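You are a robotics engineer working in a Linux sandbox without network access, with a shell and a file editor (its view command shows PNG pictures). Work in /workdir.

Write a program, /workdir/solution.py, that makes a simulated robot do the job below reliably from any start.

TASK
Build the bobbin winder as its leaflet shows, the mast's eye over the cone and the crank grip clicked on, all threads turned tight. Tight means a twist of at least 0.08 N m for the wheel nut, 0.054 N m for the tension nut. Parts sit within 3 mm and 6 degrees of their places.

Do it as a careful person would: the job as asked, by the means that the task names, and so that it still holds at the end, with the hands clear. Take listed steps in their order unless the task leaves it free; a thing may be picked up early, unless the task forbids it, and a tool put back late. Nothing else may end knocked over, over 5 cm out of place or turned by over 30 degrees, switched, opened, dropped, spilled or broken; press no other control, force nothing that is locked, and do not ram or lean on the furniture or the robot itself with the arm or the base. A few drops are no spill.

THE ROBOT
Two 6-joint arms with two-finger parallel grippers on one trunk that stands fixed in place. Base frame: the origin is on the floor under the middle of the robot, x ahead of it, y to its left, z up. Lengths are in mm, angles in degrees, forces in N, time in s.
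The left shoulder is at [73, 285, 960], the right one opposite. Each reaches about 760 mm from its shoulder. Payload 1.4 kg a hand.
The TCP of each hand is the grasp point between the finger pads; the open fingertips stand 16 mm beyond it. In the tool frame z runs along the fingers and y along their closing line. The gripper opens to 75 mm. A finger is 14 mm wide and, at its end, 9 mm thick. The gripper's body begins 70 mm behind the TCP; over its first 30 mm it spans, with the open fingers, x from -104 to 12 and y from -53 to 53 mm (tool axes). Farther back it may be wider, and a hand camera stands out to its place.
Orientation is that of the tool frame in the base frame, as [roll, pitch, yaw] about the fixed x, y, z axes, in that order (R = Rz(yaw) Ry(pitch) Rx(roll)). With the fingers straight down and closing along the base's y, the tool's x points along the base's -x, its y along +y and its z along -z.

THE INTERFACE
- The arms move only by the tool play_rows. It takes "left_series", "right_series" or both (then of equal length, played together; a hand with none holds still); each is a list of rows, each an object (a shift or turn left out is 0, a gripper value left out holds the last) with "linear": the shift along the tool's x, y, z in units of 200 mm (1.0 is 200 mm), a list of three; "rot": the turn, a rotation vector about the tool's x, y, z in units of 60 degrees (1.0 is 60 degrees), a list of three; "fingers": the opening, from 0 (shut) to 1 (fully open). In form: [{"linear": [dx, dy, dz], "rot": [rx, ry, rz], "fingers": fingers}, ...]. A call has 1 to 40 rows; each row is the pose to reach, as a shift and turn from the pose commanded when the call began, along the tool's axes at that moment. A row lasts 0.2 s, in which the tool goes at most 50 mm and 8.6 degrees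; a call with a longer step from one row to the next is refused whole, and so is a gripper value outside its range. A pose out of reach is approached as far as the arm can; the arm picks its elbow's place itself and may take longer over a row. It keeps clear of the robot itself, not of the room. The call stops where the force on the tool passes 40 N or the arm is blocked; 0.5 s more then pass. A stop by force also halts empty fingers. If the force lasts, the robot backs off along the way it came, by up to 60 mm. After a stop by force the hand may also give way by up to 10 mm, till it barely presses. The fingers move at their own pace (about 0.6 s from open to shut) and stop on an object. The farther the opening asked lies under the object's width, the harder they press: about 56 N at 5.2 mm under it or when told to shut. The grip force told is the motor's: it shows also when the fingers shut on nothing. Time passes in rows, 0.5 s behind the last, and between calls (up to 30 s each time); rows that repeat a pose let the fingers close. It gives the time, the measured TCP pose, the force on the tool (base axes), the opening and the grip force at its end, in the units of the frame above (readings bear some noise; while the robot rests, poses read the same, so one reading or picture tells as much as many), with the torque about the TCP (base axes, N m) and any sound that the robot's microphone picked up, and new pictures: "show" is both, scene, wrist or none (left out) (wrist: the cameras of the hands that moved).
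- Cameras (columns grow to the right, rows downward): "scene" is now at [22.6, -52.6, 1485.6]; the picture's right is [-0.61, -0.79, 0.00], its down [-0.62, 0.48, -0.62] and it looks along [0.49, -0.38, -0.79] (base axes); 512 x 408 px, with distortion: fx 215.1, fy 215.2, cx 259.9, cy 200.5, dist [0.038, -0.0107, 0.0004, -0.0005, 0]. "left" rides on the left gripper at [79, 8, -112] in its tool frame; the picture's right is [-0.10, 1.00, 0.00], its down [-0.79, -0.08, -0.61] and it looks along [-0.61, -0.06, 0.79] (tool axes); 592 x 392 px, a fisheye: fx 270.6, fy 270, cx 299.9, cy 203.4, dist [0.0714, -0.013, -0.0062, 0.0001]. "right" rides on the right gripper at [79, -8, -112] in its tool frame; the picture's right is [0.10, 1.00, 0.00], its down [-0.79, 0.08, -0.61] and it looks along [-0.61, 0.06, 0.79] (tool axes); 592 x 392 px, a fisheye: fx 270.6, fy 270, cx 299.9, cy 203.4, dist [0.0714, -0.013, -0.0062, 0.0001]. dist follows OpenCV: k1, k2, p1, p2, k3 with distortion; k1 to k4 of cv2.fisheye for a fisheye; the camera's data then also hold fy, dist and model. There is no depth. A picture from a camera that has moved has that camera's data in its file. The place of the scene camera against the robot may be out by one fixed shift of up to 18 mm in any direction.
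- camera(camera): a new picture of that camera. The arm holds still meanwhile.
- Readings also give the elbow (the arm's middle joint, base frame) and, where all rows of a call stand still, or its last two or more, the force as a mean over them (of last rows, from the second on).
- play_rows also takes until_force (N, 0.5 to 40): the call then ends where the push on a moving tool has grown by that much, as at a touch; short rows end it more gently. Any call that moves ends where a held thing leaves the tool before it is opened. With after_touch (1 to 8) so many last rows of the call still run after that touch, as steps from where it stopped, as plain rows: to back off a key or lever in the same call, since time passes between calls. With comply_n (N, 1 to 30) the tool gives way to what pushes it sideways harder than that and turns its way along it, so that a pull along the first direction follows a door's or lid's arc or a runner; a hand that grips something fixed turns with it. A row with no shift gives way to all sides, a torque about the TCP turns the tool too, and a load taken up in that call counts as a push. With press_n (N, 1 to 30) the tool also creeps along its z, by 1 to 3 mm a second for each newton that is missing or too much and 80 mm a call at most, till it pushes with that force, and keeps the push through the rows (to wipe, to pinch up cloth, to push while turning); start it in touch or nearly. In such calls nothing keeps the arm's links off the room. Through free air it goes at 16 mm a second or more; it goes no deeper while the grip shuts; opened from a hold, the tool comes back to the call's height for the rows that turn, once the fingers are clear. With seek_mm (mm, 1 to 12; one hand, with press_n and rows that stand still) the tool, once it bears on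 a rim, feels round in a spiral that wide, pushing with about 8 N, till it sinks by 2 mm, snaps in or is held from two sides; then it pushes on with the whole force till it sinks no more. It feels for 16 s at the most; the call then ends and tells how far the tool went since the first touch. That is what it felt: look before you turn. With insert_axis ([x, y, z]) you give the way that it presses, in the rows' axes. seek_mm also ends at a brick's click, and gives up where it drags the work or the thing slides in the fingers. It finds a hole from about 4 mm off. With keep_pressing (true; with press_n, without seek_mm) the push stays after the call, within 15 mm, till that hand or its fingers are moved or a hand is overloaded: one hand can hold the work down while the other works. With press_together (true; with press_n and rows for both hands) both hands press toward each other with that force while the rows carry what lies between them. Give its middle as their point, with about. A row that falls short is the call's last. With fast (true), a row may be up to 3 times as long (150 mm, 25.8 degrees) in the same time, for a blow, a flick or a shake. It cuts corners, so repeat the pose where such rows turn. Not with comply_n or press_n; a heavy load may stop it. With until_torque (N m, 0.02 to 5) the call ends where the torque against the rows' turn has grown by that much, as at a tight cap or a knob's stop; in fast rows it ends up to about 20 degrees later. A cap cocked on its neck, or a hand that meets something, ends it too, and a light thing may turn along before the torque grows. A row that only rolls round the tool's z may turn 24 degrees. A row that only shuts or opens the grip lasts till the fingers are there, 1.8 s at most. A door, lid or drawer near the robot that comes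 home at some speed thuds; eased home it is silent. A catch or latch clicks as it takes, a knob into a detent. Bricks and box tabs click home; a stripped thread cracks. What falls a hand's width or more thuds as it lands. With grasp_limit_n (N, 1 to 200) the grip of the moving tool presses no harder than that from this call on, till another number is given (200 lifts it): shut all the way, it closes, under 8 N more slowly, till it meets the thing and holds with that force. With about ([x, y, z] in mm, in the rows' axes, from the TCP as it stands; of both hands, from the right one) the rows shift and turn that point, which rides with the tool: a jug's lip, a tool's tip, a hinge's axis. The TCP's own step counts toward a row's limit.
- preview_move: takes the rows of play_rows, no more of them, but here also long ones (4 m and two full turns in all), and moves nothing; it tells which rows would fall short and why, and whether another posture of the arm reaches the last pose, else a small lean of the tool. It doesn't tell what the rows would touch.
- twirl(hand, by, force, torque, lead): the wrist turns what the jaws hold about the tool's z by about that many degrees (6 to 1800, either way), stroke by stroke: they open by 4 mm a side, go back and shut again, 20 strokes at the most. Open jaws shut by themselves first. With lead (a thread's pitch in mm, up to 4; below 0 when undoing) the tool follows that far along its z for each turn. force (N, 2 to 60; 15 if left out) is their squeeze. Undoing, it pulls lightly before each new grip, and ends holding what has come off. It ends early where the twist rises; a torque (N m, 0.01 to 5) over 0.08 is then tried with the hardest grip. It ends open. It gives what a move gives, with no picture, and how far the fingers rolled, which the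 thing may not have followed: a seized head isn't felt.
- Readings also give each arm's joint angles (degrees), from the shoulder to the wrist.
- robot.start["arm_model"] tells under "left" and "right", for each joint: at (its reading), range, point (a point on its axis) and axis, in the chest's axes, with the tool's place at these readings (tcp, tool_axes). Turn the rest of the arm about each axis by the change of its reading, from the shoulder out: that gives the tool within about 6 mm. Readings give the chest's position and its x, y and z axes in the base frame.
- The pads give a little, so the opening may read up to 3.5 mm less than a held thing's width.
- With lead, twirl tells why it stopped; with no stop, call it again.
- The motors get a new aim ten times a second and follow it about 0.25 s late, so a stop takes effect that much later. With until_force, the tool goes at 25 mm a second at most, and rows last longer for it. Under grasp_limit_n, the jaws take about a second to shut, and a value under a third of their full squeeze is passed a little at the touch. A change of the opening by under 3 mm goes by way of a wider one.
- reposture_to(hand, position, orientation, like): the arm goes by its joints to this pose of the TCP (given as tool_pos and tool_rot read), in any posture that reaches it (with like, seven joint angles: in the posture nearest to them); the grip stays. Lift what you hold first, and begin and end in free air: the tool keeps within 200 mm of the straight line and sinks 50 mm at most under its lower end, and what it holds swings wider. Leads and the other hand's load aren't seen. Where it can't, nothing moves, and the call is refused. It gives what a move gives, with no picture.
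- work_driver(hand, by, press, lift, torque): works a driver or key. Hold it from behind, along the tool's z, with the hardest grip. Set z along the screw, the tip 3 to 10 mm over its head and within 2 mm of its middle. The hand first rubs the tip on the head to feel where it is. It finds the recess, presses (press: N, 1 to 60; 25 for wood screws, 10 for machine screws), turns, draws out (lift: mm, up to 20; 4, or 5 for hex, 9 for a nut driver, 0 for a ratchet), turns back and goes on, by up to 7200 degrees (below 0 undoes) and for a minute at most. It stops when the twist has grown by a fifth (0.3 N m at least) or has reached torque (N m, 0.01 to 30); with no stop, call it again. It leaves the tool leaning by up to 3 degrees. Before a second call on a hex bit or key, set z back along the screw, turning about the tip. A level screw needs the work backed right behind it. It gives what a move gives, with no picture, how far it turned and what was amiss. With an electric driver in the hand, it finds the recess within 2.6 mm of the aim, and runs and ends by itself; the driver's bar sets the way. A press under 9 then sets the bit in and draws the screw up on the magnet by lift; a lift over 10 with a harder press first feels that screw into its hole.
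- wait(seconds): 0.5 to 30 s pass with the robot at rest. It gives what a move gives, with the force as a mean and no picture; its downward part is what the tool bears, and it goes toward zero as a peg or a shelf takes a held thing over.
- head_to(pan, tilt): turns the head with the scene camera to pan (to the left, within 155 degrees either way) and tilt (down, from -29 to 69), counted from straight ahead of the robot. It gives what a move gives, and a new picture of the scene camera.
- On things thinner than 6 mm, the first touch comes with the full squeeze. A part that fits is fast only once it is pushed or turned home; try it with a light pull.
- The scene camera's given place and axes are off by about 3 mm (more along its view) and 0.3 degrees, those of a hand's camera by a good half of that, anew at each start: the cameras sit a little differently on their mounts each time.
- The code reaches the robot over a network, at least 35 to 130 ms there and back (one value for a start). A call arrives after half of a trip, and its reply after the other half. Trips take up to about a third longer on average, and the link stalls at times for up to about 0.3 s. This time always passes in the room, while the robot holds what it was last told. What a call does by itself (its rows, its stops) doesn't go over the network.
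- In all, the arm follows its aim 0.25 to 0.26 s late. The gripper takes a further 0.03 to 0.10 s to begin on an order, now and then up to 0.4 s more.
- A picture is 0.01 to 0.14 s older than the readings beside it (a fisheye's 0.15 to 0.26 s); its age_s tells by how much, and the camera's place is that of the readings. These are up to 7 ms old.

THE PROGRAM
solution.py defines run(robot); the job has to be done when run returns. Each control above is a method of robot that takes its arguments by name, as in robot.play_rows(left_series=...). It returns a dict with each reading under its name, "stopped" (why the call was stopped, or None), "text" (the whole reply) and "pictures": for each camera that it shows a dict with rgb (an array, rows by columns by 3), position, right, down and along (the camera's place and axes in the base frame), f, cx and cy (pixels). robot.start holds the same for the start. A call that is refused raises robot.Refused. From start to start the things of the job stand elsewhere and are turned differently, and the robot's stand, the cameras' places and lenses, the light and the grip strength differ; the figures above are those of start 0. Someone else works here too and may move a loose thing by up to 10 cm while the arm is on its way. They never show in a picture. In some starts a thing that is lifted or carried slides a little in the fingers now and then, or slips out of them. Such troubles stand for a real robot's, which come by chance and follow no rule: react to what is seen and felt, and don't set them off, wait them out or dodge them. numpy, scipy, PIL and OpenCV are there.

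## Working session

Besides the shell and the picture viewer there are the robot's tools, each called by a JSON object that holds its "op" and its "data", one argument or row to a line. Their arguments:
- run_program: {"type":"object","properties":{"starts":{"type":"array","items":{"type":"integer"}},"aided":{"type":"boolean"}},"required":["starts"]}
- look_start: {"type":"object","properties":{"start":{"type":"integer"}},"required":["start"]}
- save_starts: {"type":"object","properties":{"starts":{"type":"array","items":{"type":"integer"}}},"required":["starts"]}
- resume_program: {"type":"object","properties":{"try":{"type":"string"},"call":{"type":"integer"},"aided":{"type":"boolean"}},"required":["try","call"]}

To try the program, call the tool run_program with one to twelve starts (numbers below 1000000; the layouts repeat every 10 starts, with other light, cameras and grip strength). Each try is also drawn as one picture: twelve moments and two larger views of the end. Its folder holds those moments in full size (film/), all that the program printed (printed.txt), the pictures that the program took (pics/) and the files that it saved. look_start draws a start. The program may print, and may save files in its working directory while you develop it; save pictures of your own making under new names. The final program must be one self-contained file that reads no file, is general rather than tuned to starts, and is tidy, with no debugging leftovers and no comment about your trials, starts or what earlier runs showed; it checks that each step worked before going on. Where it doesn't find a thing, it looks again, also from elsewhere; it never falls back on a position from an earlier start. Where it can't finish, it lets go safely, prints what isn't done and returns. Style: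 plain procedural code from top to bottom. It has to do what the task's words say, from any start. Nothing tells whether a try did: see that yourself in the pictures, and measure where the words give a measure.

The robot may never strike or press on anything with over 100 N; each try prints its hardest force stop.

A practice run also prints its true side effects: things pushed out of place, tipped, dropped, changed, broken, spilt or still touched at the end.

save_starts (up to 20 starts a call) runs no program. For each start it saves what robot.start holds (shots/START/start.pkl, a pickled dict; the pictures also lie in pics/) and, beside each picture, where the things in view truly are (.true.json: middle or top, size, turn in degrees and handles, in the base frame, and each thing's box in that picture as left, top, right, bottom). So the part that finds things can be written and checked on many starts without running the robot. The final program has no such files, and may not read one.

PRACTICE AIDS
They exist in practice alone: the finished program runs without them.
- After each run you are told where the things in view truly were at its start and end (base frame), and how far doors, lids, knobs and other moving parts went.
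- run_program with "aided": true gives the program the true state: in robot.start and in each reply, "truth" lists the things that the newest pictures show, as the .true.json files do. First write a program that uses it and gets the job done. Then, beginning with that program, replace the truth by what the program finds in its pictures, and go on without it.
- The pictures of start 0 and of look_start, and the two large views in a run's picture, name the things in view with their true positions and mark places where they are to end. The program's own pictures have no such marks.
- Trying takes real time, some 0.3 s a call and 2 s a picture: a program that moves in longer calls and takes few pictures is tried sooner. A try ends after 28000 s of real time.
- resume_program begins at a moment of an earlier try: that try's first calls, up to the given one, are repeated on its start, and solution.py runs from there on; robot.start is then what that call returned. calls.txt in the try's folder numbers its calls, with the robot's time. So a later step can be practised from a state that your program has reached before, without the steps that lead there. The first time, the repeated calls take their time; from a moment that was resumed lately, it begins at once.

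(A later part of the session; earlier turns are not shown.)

```bash
cd /workdir; wc -l src/*; cat dev/build.sh; ls dev runs | head -150
```

```text
    97 src/a_geometry.py
    81 src/b_kit.py
   432 src/c_arm.py
   338 src/d_see.py
   250 src/e_room.py
   296 src/f_find.py
   256 src/g_plan.py
   704 src/h_handle.py
  2454 total
#!/bin/sh
# usage: build.sh [experiment file]; "final" leaves the hook out
cd /workdir
if [ "$1" = final ]; then cat src/*.py > solution.py; else cat src/*.py dev/hook.py dev/aid.py $1 > solution.py; fi
python -m py_compile solution.py && wc -l solution.py
dev:
__pycache__
aid.py
aims.py
base0.py
bias.py
build.sh
cal1.py
cal2.py
cal3.py
cal4.py
calls.py
chain.py
closeups.py
common.py
conefit.py
conefit2.py
conefit3.py
cones.py
conetest.py
conetest2.py
conetest3.py
crop.py
crops.py
data.py
dimbase.py
dimfit.py
dims.py
dims2.py
dims3.py
dims4.py
exp1.py
exp10.py
exp11.py
exp2.py
exp3.py
exp4.py
exp5.py
exp6.py
exp7.py
exp8.py
exp9.py
findtest.py
fing.py
fing2.py
fing3.py
fits.py
fric.py
fric2.py
fric3.py
heldmast.py
hist.py
hook.py
joints.py
jplot.py
kin.py
l2.sh
l5.py
lag.py
layouts.py
leaf.py
lg.sh
lib0.py
maps.py
mastins.py
mastpicks.py
masts.py
mastset.py
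masttest.py
mock.py
mont.py
moves.py
old_handle.py
parts0.py
picks.py
pickset.py
picktest.py
picktest2.py
picktest3.py
picktest4.py
pics.py
plantest.py
put.py
qs.py
reach.py
resid.py
resid2.py
rodtest.py
rodtest2.py
room0.py
seattest.py
seattest2.py
show5.py
show5b.py
showfit.py
showparts.py
showtag.py
slips.py
slips2.py
sub.py
t1.py
t6.py
t7.py
t92.py
topview.py
tr.py
vis.py
w.py
x_bite.py
x_drag.py
x_mast.py
zoom.py

runs:
002_start1
003_start0
004_start0
005_start0
005_start10
006_start20
006_start21
006_start22
006_start23
006_start24
006_start25
006_start26
006_start27
006_start28
006_start29
007_start3
009_start23
010_start20
010_start23
011_start23
012_start23
013_start23
014_start30
014_start31
014_start32
014_start33
014_start34
014_start35
014_start36
014_start37
014_start38
014_start39
015_start40
015_start43
015_start47
016_start40
```

```bash
cd /workdir; cat src/a_geometry.py src/b_kit.py
```

```text
"""Builds the bobbin winder in the order of its leaflet.

The head camera finds the bench and the winder's base. The hand cameras find the parts by fitting
their outlines, and the same fits calibrate the soft arms. Lengths are in mm; poses are 4 x 4
matrices in the robot's base frame.
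"""
from types import SimpleNamespace as Record

import cv2
import numpy as np
from numpy.linalg import inv, norm
from scipy.spatial.transform import Rotation

HANDS = ("left", "right")
TABLE = 740.0
UP = np.array([0.0, 0.0, 1.0])

job = Record()      # all that is known about the robot, the room and the parts during a run


# ------------------------------------------------------------------ geometry

def unit(v):
    return v / np.maximum(norm(v, axis=-1, keepdims=True), 1e-9)


def pose(rotation=np.eye(3), place=(0, 0, 0)):
    rotation, place = np.asarray(rotation, float), np.asarray(place, float)
    T = np.zeros(np.broadcast_shapes(rotation.shape[:-2], place.shape[:-1]) + (4, 4))
    T[..., :3, :3], T[..., :3, 3], T[..., 3, 3] = rotation, place, 1
    return T


def shift(x, y, z):
    return pose(place=np.stack(np.broadcast_arrays(x, y, z), -1))


def turn(axis, degrees):
    """The pose of a turn about the x, y or z axis."""
    angle = np.radians(degrees)
    i, j = {"x": (1, 2), "y": (2, 0), "z": (0, 1)}[axis]
    T = np.tile(np.eye(4), np.shape(angle) + (1, 1))
    T[..., i, i] = T[..., j, j] = np.cos(angle)
    T[..., j, i], T[..., i, j] = np.sin(angle), -np.sin(angle)
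    return T


def motion(step):
    """The pose of six numbers: a rotation vector in degrees and a shift."""
    step = np.asarray(step, float)
    return pose(Rotation.from_rotvec(step[..., :3], degrees=True).as_matrix(), step[..., 3:])


def step_of(T):
    """The six numbers of a pose; the inverse of motion."""
    return np.concatenate([Rotation.from_matrix(T[..., :3, :3]).as_rotvec(degrees=True), T[..., :3, 3]], -1)


def apply(T, points):
    return np.asarray(points, float) @ np.swapaxes(T[..., :3, :3], -1, -2) + (
        T[..., None, :3, 3] if T.ndim > 2 else T[:3, 3])


def heading(v):
    return np.degrees(np.arctan2(v[..., 1], v[..., 0]))


def lean(T):
    """The angle between a pose's z axis and the vertical."""
    return np.degrees(np.arccos(np.clip(T[..., 2, 2], -1, 1)))


def wrap(degrees):
    return (degrees + 180) % 360 - 180


def aligned(a, b):
    """The shortest turn that takes direction a to direction b."""
    axis = np.cross(unit(a), unit(b))
    return motion(np.r_[unit(axis) * np.degrees(np.arctan2(norm(axis), unit(a) @ unit(b))), 0, 0, 0])


def solid(profile, bore=0.0, at=np.eye(4), half=(0, 0), shows=True):
    """A turned body from (radius, height) pairs; with half, a slab with corners of that radius."""
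    profile = np.array(profile, float)
    return Record(r=profile[:, 0], z=profile[:, 1], bore=bore, T=at, half=np.array(half, float), shows=shows)


def box(low, high):
    middle, half = np.add(low, high) / 2, np.subtract(high, low) / 2
    return solid([(0.1, low[2]), (0.1, high[2])], at=shift(middle[0], middle[1], 0), half=half[:2])


def bar(start, end, radius):
    along = np.subtract(end, start, dtype=float)
    return solid([(radius, 0), (radius, norm(along))], at=shift(*start) @ aligned(UP, along))


# ------------------------------------------------------------------ the kit

# Places on the winder's base, in its own frame.
PLATE = 20.0
AXLE, PIN, POST, HOLE, SOCKET = (52.0, 0.0), (108.2, 0.0), (-25.0, -25.0), (-95.0, -5.0), (-40.0, 33.0)
AXLE_TOP, PIN_TOP, POST_TOP, COLLAR_TOP, SOCKET_TOP = 57.0, 33.0, 64.2, 31.8, 30.0
CRANK, CRANK_TOP = (32.0, 0.0), 23.1       # the crank pin, on the wheel
MAST_FOOT, MAST_TOP, MAST_EYE = 44.0, 155.5, np.subtract(HOLE, SOCKET)
STAND = 13.0        # the height of the board's stands


def ring(radius, height, bore):
    return [solid([(radius, 0.7), (radius, height)], bore)]


SHAPES = {
    "base": [solid([(12.4, 2.4), (12.4, PLATE)], half=(117.6, 37.6)),
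             solid([(4.65, PLATE - 0.02), (4.65, PLATE + 0.02)], 4.6, shift(*HOLE, 0)),
             solid([(8, PLATE), (8, COLLAR_TOP), (2.8, COLLAR_TOP), (2.8, POST_TOP - 0.6), (2.2, POST_TOP)], at=shift(*POST, 0)),
             solid([(4, PLATE), (4, 51), (3, 51), (3, AXLE_TOP - 0.6), (2.4, AXLE_TOP)], at=shift(*AXLE, 0)),
             solid([(2.9, PLATE), (2.9, PIN_TOP)], at=shift(*PIN, 0)),
             solid([(2, PLATE), (2, SOCKET_TOP)], at=shift(*SOCKET, 0), half=(6.7, 6.7)),
             solid([(0.2, SOCKET_TOP - 0.02), (0.2, SOCKET_TOP + 0.02)], 0.1, shift(*SOCKET, 0), half=(4.4, 4.4))],
    "board": [solid([(0.1, 0.5), (0.1, 6)], half=(90, 25))] + [box((x - 6, -6, 6), (x + 6, 6, STAND)) for x in (-60, 0, 60)],
    "block": [solid([(0.1, 0.5), (0.1, 22)], half=(46, 22))],
    "washer": ring(10.7, 5, 4.5),
    "wheel": [solid([(41.7, 1), (41.7, 9.9), (12.9, 9.9), (12.9, 26)], 4.2),
              solid([(2.45, 9.9), (2.45, CRANK_TOP)], at=shift(*CRANK, 0))],
    "wheel nut": ring(10.9, 11, 3.3),
    "crank grip": [solid([(5.9, 0.4), (5.9, 12), (8.3, 21.9), (8.4, 29.8), (4.9, 34)])],
    "spindle": [solid([(12.5, 0), (12.5, 2.5), (8.9, 2.5), (8.9, 22.4), (2.7, 22.4), (2.7, 37)])],
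    "tyre": ring(13.5, 9, 9.5),
    "bobbin": [solid([(10.1, 0.7), (10.1, 1.4), (4.5, 1.4), (4.5, 11.3), (10.1, 11.3), (10.1, 12)], 3.1)],
    "disc": [solid([(6, 0), (13.2, 2.8), (13.2, 3.7), (6, 5)], 3.1)],
    "spring": ring(5.4, 16, 4.0),
    "tension nut": ring(8.7, 10, 3.5),
    "rod": [solid([(4.4, 0), (4.4, 13), (3, 13), (3, 85)])],
    "seat": [solid([(22.9, 0.6), (22.9, 3.1), (11.3, 3.1), (9.5, 28)], 3.2)],
    "cone": [solid([(20.1, 0), (18.3, 5.5), (17.45, 30), (15.2, 60), (13.5, 83.7), (12.35, 86.2), (12.35, 95)], 8.2)],
    "mast": [box((-4, -4, 0), (4, 4, MAST_FOOT)), bar((0, 0, MAST_FOOT), (0, 0, MAST_TOP), 2),
             bar((0, 0, MAST_TOP), (*0.9 * MAST_EYE, MAST_TOP), 2), solid([(7, -1.6), (7, 1.6)], 3.8, shift(*MAST_EYE, MAST_TOP))],
}

# The cone's orange thread, and the white collar that hides some of it.
WINDING = [solid([(18.2, 5.85), (17.35, 30), (15, 60), (13.3, 83.7), (12.25, 86.2)]), solid([(12.25, 86), (12.25, 95)], shows=False)]

# Colours, as logarithms: how much lighter (0 for any lightness), redder and yellower than the table.
WOOD, BRASS, STEEL, BLACK = (0, 0.29, 0.37), (0, 0.25, 0.84), (0.25, 0, 0), (-0.65, 0, 0)
LOOKS = {"board": WOOD, "block": WOOD, "washer": BRASS, "wheel": (0, 1.02, 0.07), "wheel nut": BLACK, "crank grip": WOOD,
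         "spindle": STEEL, "tyre": BLACK, "bobbin": (0, -0.26, -0.12), "disc": (0.4, 0.02, 0.01), "spring": STEEL,
         "tension nut": BRASS, "rod": (0, 0.05, 0.03), "seat": (0.4, 0.01, 0.05), "cone": (0, 0.62, 0.81), "mast": (0, 0, 0)}


WEIGHTS = {"wheel": 0.6, "spindle": 0.5, "mast": 0.35, "rod": 0.2, "cone": 0.25}      # N; the other parts weigh little


def placed(shape, T):
    return [Record(**{**vars(s), "T": T @ s.T}) for s in shape]


def step(kind, host, at, mouth, rest, top=None, twist=0.0):
    """A step of the leaflet: on its host, the part enters at the height mouth and comes to rest; top is the host's highest point there."""
    return Record(kind=kind, host=host, at=at, mouth=mouth, rest=rest, top=top or mouth, twist=twist)


STEPS = [step("washer", "base", AXLE, AXLE_TOP, PLATE),
         step("wheel", "base", AXLE, AXLE_TOP, 25.0),
         step("wheel nut", "base", AXLE, AXLE_TOP, 51.0, twist=0.08),
         step("crank grip", "wheel", CRANK, CRANK_TOP, 10.0),
         step("spindle", "base", PIN, PIN_TOP, PLATE),
         step("tyre", "spindle", (0, 0), 22.4, 4.0, top=37.0),
         step("bobbin", "spindle", (0, 0), 37.0, 22.4),
         step("disc", "base", POST, POST_TOP, 32.0),
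         step("disc", "base", POST, POST_TOP, 37.0),
         step("spring", "base", POST, POST_TOP, 42.0),
         step("tension nut", "base", POST, POST_TOP, 58.0, twist=0.054),
         step("rod", "base", HOLE, PLATE, 6.0),
         step("seat", "rod", (0, 0), 85.0, 14.0),
         step("cone", "rod", (0, 0), 85.0, 18.0),
         step("mast", "base", SOCKET, SOCKET_TOP, 6.0)]
```

```bash
cd /workdir; cat src/c_arm.py
```

```text
# ------------------------------------------------------------------ the arms

# Joints, in degrees: azimuth, shoulder, elbow, wrist pitch, wrist yaw and roll.
JOINT_LOW = np.array([-120, -80, 28, -84, -83, -113.0])
JOINT_HIGH = np.array([120, 110, 160, 84, 83, 113.0])
UPPER_ARM, FOREARM, FOREARM_CRANK, WRIST = 264.0, 252.24, 13.76, 74.0
FLANGE_TO_TCP = shift(-44, 0, -166.3) @ turn("y", 180)
SAG = np.array([0, 0.25, -0.14, 0.3, 1.1, 0])       # degrees per 100 mm of the hand's lever

# An arm's faults: offsets of its six joints, the turn and shift of its camera, the lean of its foot.
USUAL_FAULT = np.array([0, -1.7, 1.5, -1.4, 0, 0, 0, 0, 0, 0, 0, 0, 0, -0.5])
FAULT_SPREAD = np.array([0.9, 1.2, 0.9, 1.5, 1.8, 2.2, 0.25, 0.25, 0.25, 1.6, 1.6, 2.2, 0.8, 1.0])
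AS_READ = np.zeros(14)


def other(hand):
    return HANDS[hand == "left"]


def shoulder(hand):
    return np.array([60.0, 300.0 if hand == "left" else -300.0, 960.0])


def root(hand, fault):
    fault = job.arms[hand].fault if fault is None else fault
    return shift(*shoulder(hand)) @ turn("x", fault[..., 12]) @ turn("y", fault[..., 13])


def links(hand, q, fault=None):
    """The frames of the six joints and, last, of the tool."""
    q = np.moveaxis(np.asarray(q, float), -1, 0)
    frames = [root(hand, fault) @ turn("z", q[0])]
    for offset, axis, angle in (((20, 0, 0), "y", q[1]), ((0, 0, UPPER_ARM), "y", q[2] - 90),
                                ((245, 0, 60), "y", q[3] - 90), ((0, 0, -WRIST), "x", q[4]), ((0, 0, 0), "z", q[5])):
        frames.append(frames[-1] @ shift(*offset) @ turn(axis, angle))
    return frames + [frames[-1] @ FLANGE_TO_TCP]


def tool_at(hand, q, fault=None):
    return links(hand, q, fault)[-1]


def joints_for(hand, T, fault=None):
    """The angles of the links that put the tool at T, or stretch toward it."""
    flange = inv(root(hand, fault)) @ T @ inv(FLANGE_TO_TCP)
    centre = flange[..., :3, 3]
    azimuth = heading(centre)
    M = turn("z", -azimuth) @ flange
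    pitch = np.arctan2(M[..., 0, 2], M[..., 2, 2])
    out = np.hypot(centre[..., 0], centre[..., 1]) + WRIST * np.sin(pitch) - 20
    high = centre[..., 2] + WRIST * np.cos(pitch)
    bend = np.arccos(np.clip((out ** 2 + high ** 2 - UPPER_ARM ** 2 - FOREARM ** 2) / (2 * UPPER_ARM * FOREARM), -1, 1))
    upper = np.degrees(np.arctan2(out, high) - np.arctan2(FOREARM * np.sin(bend), UPPER_ARM + FOREARM * np.cos(bend)))
    elbow = np.degrees(bend) + FOREARM_CRANK
    return np.stack([azimuth, upper, elbow, np.degrees(pitch) - upper - elbow + 180,
                     -np.degrees(np.arcsin(np.clip(M[..., 1, 2], -1, 1))), heading(M[..., 1, 1::-1])], -1)


def jacobian(hand, q, point):
    """How far a point of the tool moves for one degree of each joint (6 x 3)."""
    frames = links(hand, q)
    place = (frames[-1] @ np.r_[point, 1])[..., :3]
    return np.radians(np.stack([np.cross(F[..., :3, axis], place - F[..., :3, 3])
                                for F, axis in zip(frames, (2, 1, 1, 1, 0, 2))], -2))


def levers(hand, q):
    """The lever of the hand's weight about each joint, in units of 100 mm."""
    return -np.degrees(jacobian(hand, q, (-44, 0, -130))[..., 2]) / 100


def bend(hand, q, play=0.0, fault=None):
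    """How far the links truly lie from the joint readings."""
    fault = job.arms[hand].fault if fault is None else fault
    return fault[..., :6] + SAG * levers(hand, q) + np.r_[play, 0, 0, 0, 0, 0]


def tool(hand):
    """Where the tool truly is."""
    arm = job.arms[hand]
    return tool_at(hand, arm.q + bend(hand, arm.q, arm.play))


def room_in_joints(hand, q):
    """Degrees from these true joints to the nearest limit; negative where the pose is out of reach. A stretched elbow gains little."""
    q = q - job.arms[hand].fault[:6]
    return np.minimum((q - JOINT_LOW) * (1, 1, 0.4, 1, 1, 1), JOINT_HIGH - q).min(-1)


def within_reach(q):
    """The nearest joints inside their limits; the shoulder and the wrist make up for an elbow that can't stretch so far."""
    stretch = np.maximum(JOINT_LOW[2] + 0.5 - q[..., 2:3], 0)
    return np.clip(q + stretch * (0, -0.5, 1, -0.5, 0, 0), JOINT_LOW + 0.3, JOINT_HIGH - 0.3)


def pointing(yaw, tilt):
    """The tool's orientation with the fingers down, tilted forward toward the direction yaw."""
    return turn("z", yaw) @ turn("y", 180 - np.asarray(tilt))


# ------------------------------------------------------------------ keeping clear

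# Balls that fill the hand: x, y, z and radius in the tool frame; a finger's y counts from its pad.
FINGER_BALLS = np.array([(x, r, z, r) for z, r, xs in (
    (11.5, 4.5, (2.5, -2.5)), (5, 4.5, (2.5, -2.5)), (-1, 4.5, (2.5, -6, -14, -22, -30.5)), (-10, 4.5, (2.5, -8, -19, -30)),
    (-21, 7.5, (0.5, -15, -31, -46.5)), (-43, 11, (-2, -25, -48, -72)), (-58, 13, (-3, -31, -60, -88))) for x in xs])
FINGER_STEPS = [(-34, 3), (-52, -15), (-80, -35), (-97, -48)]      # x and z of the corners that stand out behind a fingertip
HAND_BALLS = np.array([(x, y, -86, 18) for x in (-89, -61, -33, -4) for y in (-38, -13, 13, 38)]
                      + [(-44, 0, -122, 48), (-44, 0, -166, 45), (25, 0, -130, 12), (55, 0, -126, 14), (87, 0, -120, 26)])


def part_balls(shape):
    balls = []
    for s in shape:
        z = np.linspace(s.z[0], s.z[-1], int((s.z[-1] - s.z[0]) / 8) + 2)
        r = np.interp(z, s.z, s.r) + s.half.max()
        for height, radius in zip(z, r):
            angles = np.radians(np.arange(0, 360, 30 if radius > 15 else 90 if radius > 6 else 360))
            ball = min(radius, 6)
            rim = (radius - ball) * np.column_stack([np.cos(angles), np.sin(angles), 0 * angles]) + height * UP
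            balls.append(np.column_stack([apply(s.T, rim), np.full(len(rim), ball)]))
    return np.vstack(balls)


def hand_balls(width, load=None):
    """The balls of a hand at this opening, with a load (shape, pose in the hand) if given."""
    finger = FINGER_BALLS + [0, width / 2, 0, 0]
    balls = [finger, finger * [1, -1, 1, 1], HAND_BALLS]
    return np.vstack(balls + ([part_balls(placed(*load))] if load else []))


def arm_balls(hand, q, in_hand):
    """Middles (pose, ball, 3) and radii of the balls that fill an arm at these true joints."""
    frames = links(hand, q)
    elbow, wrist = frames[2][..., None, :3, 3], frames[3][..., None, :3, 3]
    forearm = elbow + np.linspace(0, 1, 6)[:, None] * (wrist - elbow)
    motor = apply(frames[3], [(50, 0, -WRIST)])
    return (np.concatenate([apply(frames[-1], in_hand[:, :3]), forearm, motor], -2),
            np.r_[in_hand[:, 3], np.full(6, 55), 48])


def load_of(hand):
    part = job.arms[hand].holds
    return (part.shape, part.in_hand) if part else None


def slabs_of(solids):
    """Rounded slabs (inverse pose, half sides, corner radius, half height, padding) that fill these padded solids."""
    return [(inv(s.T @ shift(0, 0, (s.z[i] + s.z[i + 1]) / 2)), s.half, max(s.r[i:i + 2]), (s.z[i + 1] - s.z[i]) / 2, pad)
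            for s, pad in solids for i in range(len(s.z) - 1) if s.z[i + 1] - s.z[i] > 0.5]


def obstacles(hand=None, skip=(), room=True, parked=False):
    """The slabs of the room, the things that aren't held or skipped and, given a hand, the other arm."""
    solids = job.room + job.unknown if room else []
    for thing in job.things:
        if thing.T is not None and not any(thing is t for t in list(skip) + [arm.holds for arm in job.arms.values()]):
            solids += [(s, 0.0) for s in placed(thing.shape, thing.T)]
    slabs = slabs_of(solids)
    if hand:
        hand = other(hand)
        middles, radii = arm_balls(hand, joints_for(hand, parking(hand) if parked else tool(hand)), hand_balls(75))
        slabs += [(shift(*-m), np.zeros(2), 0, 0, r + (12 if r > 15 else 3)) for m, r in zip(middles, radii)]
    return slabs


def clearance(middles, radii, slabs, enough=40.0):
    """For each pose and each slab, the least gap between the pose's balls and that slab, up to enough."""
    flat, count = middles.reshape(-1, 3), len(radii)
    gaps, radii = np.full((len(slabs), len(flat) // count), enough), np.resize(radii, len(flat))
    low, high = (flat - radii[:, None]).min(0) - enough, (flat + radii[:, None]).max(0) + enough
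    for least, (back, half, corner, tall, pad) in zip(gaps, slabs):
        centre = -back[:3, 3] @ back[:3, :3]
        extent = abs(back[:3, :3].T) @ np.r_[half + corner, tall] + pad
        if np.any(centre - extent > high) or np.any(centre + extent < low):
            continue
        near = np.flatnonzero(abs(flat[:, 2] - centre[2]) < extent[2] + radii + enough)
        local = abs(apply(back, flat[near]))
        side = local[:, :2] - half
        out = np.hypot(*np.maximum(side, 0).T) + np.minimum(np.maximum(*side.T), 0) - corner
        over = local[:, 2] - tall
        gap = np.hypot(np.maximum(out, 0), np.maximum(over, 0)) + np.minimum(np.maximum(out, over), 0)
        np.minimum.at(least, near // count, gap - pad - radii[near])
    return gaps.T.reshape(middles.shape[:-2] + (len(slabs),))


def gaps_at(hand, tools, width, slabs, load=None):
    """The arm's gaps to the slabs at each of these tool poses; -99 where it can't reach."""
    q = joints_for(hand, tools)
    reached = room_in_joints(hand, q) > 0
    gaps = np.full(reached.shape + (len(slabs),), -99.0)
    if reached.any():
        gaps[reached] = clearance(*arm_balls(hand, q[reached], hand_balls(width, load)), slabs)
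    return gaps


def find_path(hand, goal, width):
    """True joints from here to goal, through as few free points as it takes, or None."""
    start, slabs = joints_for(hand, tool(hand)), obstacles(hand)
    balls = hand_balls(max(width, job.arms[hand].width), load_of(hand))
    ends, radii = arm_balls(hand, np.array([start, goal]), balls)
    end_gaps = clearance(ends, radii, slabs)

    def free(a, b, margin):
        middles, _ = arm_balls(hand, np.linspace(a, b, int(abs(b - a).max() / 1.5) + 2), balls)
        away = norm(middles[:, None, 0] - ends[:, 0], axis=-1)[..., None]
        return np.all(clearance(middles, radii, slabs) > np.minimum((end_gaps + margin / 180 * away).min(1) - 2, margin))

    if free(start, goal, 22):
        return [start, goal]
    for count, margin, raised in ((1, 22, False), (2, 22, True), (2, 22, False), (2, 12, True), (2, 12, False), (3, 8, False)):
        share = np.sort(job.rng.uniform(0, 1, (150, count, 1)), 1)
        scatter = job.rng.uniform(0.3, 1.6, (150, 1, 1)) * job.rng.normal([0, -12, 3, 0, 0, 0], [7, 10, 12, 14, 7, 12], (150, count, 6))
        ways = start + share * (goal - start) + scatter
        if raised:
            ways = joints_for(hand, pose(place=job.rng.normal([-15, 0, 90], [35, 35, 40], (150, 2, 3))) @ tool_at(hand, [start, goal]))
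        ways = np.clip(ways, JOINT_LOW + 5, JOINT_HIGH - 5)
        ways = ways[clearance(*arm_balls(hand, ways, balls), slabs).min((1, 2)) > margin]
        paths = sorted(([start, *way, goal] for way in ways), key=lambda p: norm(np.diff(p, axis=0), axis=1).sum())
        for path in paths[:40]:
            if all(free(a, b, margin) for a, b in zip(path, path[1:])):
                return path
    return None


# ------------------------------------------------------------------ moving

FRICTION = np.array([0.23, 0.36, 0.28, 0.22, 0.22, 0.2])       # degrees by which a link trails its aim
DROOP = np.array([0, 0, -0.1, 0, 0, 0])
STIFFNESS = np.array([1.4, 1.4, 1.4, 0.175, 0.175, 0.175])      # N m per degree
BACKLASH = 0.11


class Trouble(Exception):
    """A step did not go as planned."""


def reading(reply, hand):
    return pose(Rotation.from_euler("xyz", reply[hand + "_tool_rot"], degrees=True).as_matrix(), reply[hand + "_tool_pos"])


def note_aim(hand, T):
    """Notes that the robot's commanded pose has become T."""
    arm = job.arms[hand]
    arm.aim, arm.goal, arm.led, arm.way = T, tool(hand), arm.q, np.zeros(6)


def note_readings(reply):
    for hand, arm in job.arms.items():
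        q = joints_for(hand, reading(reply, hand), AS_READ)
        if arm.q is not None:
            arm.play = np.clip(arm.play - (q - arm.q)[0], -BACKLASH, BACKLASH)
        arm.q, arm.width = q, reply[hand + "_grip_width"]
        if arm.aim is None or reply.get("stopped"):
            note_aim(hand, reading(reply, hand))
    job.heard += [line for line in reply["text"].splitlines() if line.startswith("heard")]
    job.reply = reply
    return reply


def call(control, **arguments):
    try:
        return note_readings(getattr(job.robot, control)(**arguments))
    except job.robot.Refused as refusal:
        raise Trouble(f"{control} was refused: {refusal}") from refusal


def take_over(hand):
    """Commands the pose that the arm has reached. Rows count from the commanded pose, and a stop leaves that only roughly known."""
    reply = job.reply
    try:
        call("reposture_to", hand=hand, position=reply[hand + "_tool_pos"], orientation=reply[hand + "_tool_rot"],
             like=reply[hand + "_joint angles"])
    except Trouble:
        return
    note_aim(hand, reading(reply, hand))


def play(hand, aims, width=None, **options):
    """Plays one row for each set of joint aims; steps that are too long for a row are split."""
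    arm, poses = job.arms[hand], []
    for T in tool_at(hand, within_reach(np.array(aims)), AS_READ):
        last = poses[-1] if poses else arm.aim
        step = step_of(inv(last) @ T)
        count = int(max(norm(step[:3]) / 8, norm(step[3:]) / 46)) + 1
        poses += [last @ motion(step * (i + 1) / count) for i in range(count)]
    for first in range(0, len(poses), 40):
        steps = step_of(inv(arm.aim) @ np.array(poses[first:first + 40]))
        rows = [{"linear": (s[3:] / 200).tolist(), "rot": (s[:3] / 60).tolist()} for s in steps]
        if width is not None:
            for row in rows:
                row["fingers"] = float(np.clip(width / 75, 0, 1))
        arm.aim = poses[first:first + 40][-1]
        reply = call("play_rows", **{hand + "_series": rows}, **options)
        if "out of reach" in reply["text"] and not reply["stopped"]:
            note_aim(hand, reading(reply, hand))
            take_over(hand)
            reply = {**reply, "stopped": "a pose was out of reach"}
        if reply["stopped"]:
            break
    return reply


def yielding(hand, q, point, forces):
    """The degrees by which the joints give way to a force on a point of the tool."""
    return np.sum(np.degrees(jacobian(hand, q, point)) * forces[..., None, :], -1) / 1000 / STIFFNESS


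def force_through(hand, true, width=None, **options):
    """Aims at these joints in turn, ahead of their friction, whatever the tool meets; it presses about 0.5 N per mm."""
    arm, aims = job.arms[hand], []
    carried = yielding(hand, true, arm.holds.in_hand[:3, 3], WEIGHTS.get(arm.holds.kind, 0.05) * UP) if arm.holds else 0 * true
    for q, extra in zip(true - bend(hand, true - bend(hand, true)), carried):
        arm.way, arm.led = np.clip(arm.way + (q - arm.led) / 0.06, -1, 1), q
        aims.append(q + extra + DROOP + FRICTION * arm.way)
    arm.goal = tool_at(hand, true[-1])
    return play(hand, [*aims, aims[-1]], width, **options)


def follow(hand, true, width=None):
    """Leads the links through these angles in free air."""
    arm = job.arms[hand]
    reply = force_through(hand, true, width)
    if reply["stopped"]:
        raise Trouble(f"the {hand} arm was stopped: {reply['stopped']}")
    if norm((tool(hand) - arm.goal)[:3, 3]) > 22:
        take_over(hand)
        raise Trouble(f"something holds the {hand} arm back")


def line(hand, start, end, step):
    """Joints along the straight way between two tool poses, about step mm apart."""
    turning, moving = step_of(inv(start) @ end)[:3], end[:3, 3] - start[:3, 3]
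    count = int(max(norm(moving) / step, norm(turning) / (0.25 * step + 1))) + 1
    share = np.arange(1, count + 1)[:, None] / count
    true = joints_for(hand, pose(place=share * moving) @ start @ motion(share * np.r_[turning, 0, 0, 0]))
    if not np.all(room_in_joints(hand, true) > -2.5):
        raise Trouble(f"the {hand} arm can't reach that far")
    return true


def slide(hand, T, step=12.0, width=None):
    follow(hand, line(hand, tool(hand), T, step), width)


def way_down(hand, T, rise):
    """Joints that come straight down to T from rise mm above it, after each has taken up its friction."""
    true = joints_for(hand, shift(0, 0, np.linspace(rise, 0, int(rise / 1.5) + 2)) @ T)
    swerve = np.maximum(0.4 - abs(true[2] - true[0]), 0) * np.sign(true[-1] - true[0] + 0.01)
    true[:2] -= [swerve, swerve / 2]
    return np.vstack([line(hand, tool(hand), shift(0, 0, rise - 1) @ T, 8), true[:1], true])


def arrive(hand, T, within=1.3):
    aim = T
    for _ in range(3):
        follow(hand, way_down(hand, aim, 6))
        miss = (T - tool(hand))[:3, 3]
        if norm(miss) < within:
            return
        aim = shift(*np.clip(0.8 * miss, -1.5, 1.5)) @ aim


def press(hand, T, step=2.5):
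    return force_through(hand, line(hand, job.arms[hand].goal, T, step))


def loaded(hand, tools, point, forces):
    """Joints to aim at, so that a point of the tool pushes with these forces when the tool is at these poses."""
    q = joints_for(hand, tools)
    return q + yielding(hand, q, point, forces)


def push_down(hand, point, newtons):
    return force_through(hand, loaded(hand, tool(hand), point, -newtons * np.minimum(np.linspace(0.15, 1.3, 9), 1)[:, None] * UP))


def land(hand, T, point, newtons):
    """Comes down on the pose T, in which this point of the tool should touch something, and presses straight down."""
    near = way_down(hand, shift(0, 0, 1.5) @ T, 4)
    force_through(hand, np.vstack([near, near[[-1, -1]], loaded(hand, T, point, -newtons * np.array([0.3, 0.6, 1, 1, 1])[:, None] * UP)]))


def relax(hand):
    """Stops pressing."""
    arm = job.arms[hand]
    arm.goal, arm.led, arm.way = tool(hand), arm.q, np.zeros(6)
    play(hand, [arm.q + DROOP] * 2)


def travel(hand, T, width=None):
    """Takes the tool to T on a free way."""
    if not is_parked(other(hand)) and not np.allclose(T, parking(hand)):
        travel(other(hand), parking(other(hand)))
    take_over(hand)
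    goal = joints_for(hand, T)
    path = find_path(hand, goal, width or 0) if room_in_joints(hand, goal) > -1.5 else None
    if path is None:
        raise Trouble(f"no free way for the {hand} arm")
    rows = []
    for a, b in zip(path, path[1:]):
        tools = tool_at(hand, np.linspace(a, b, 9))
        steps = step_of(inv(tools[:-1]) @ tools[1:])
        count = int(max(norm(steps[:, :3], axis=1).sum() / 5.5, norm(steps[:, 3:], axis=1).sum() / 26)) + 2
        share = np.arange(1, count + 1) / count
        rows.append(a + (share - 0.09 * np.sin(2 * np.pi * share))[:, None] * (b - a))
    follow(hand, np.vstack(rows), width)


def grip(hand, width, force=200.0):
    """Sets the opening; the arm holds still."""
    rows = [{"fingers": float(np.clip(width / 75, 0, 1))}] * 2
    return call("play_rows", **{hand + "_series": rows}, grasp_limit_n=float(force))


def has_hold(hand):
    return job.arms[hand].width > 0.7


def parking(hand):
    return shift(*shoulder(hand) + [170, 0, 50]) @ pointing(0, 12)


def is_parked(hand):
    return norm(tool(hand)[:3, 3] - parking(hand)[:3, 3]) < 25


def park(hand):
    if not is_parked(hand):
        travel(hand, parking(hand))
```

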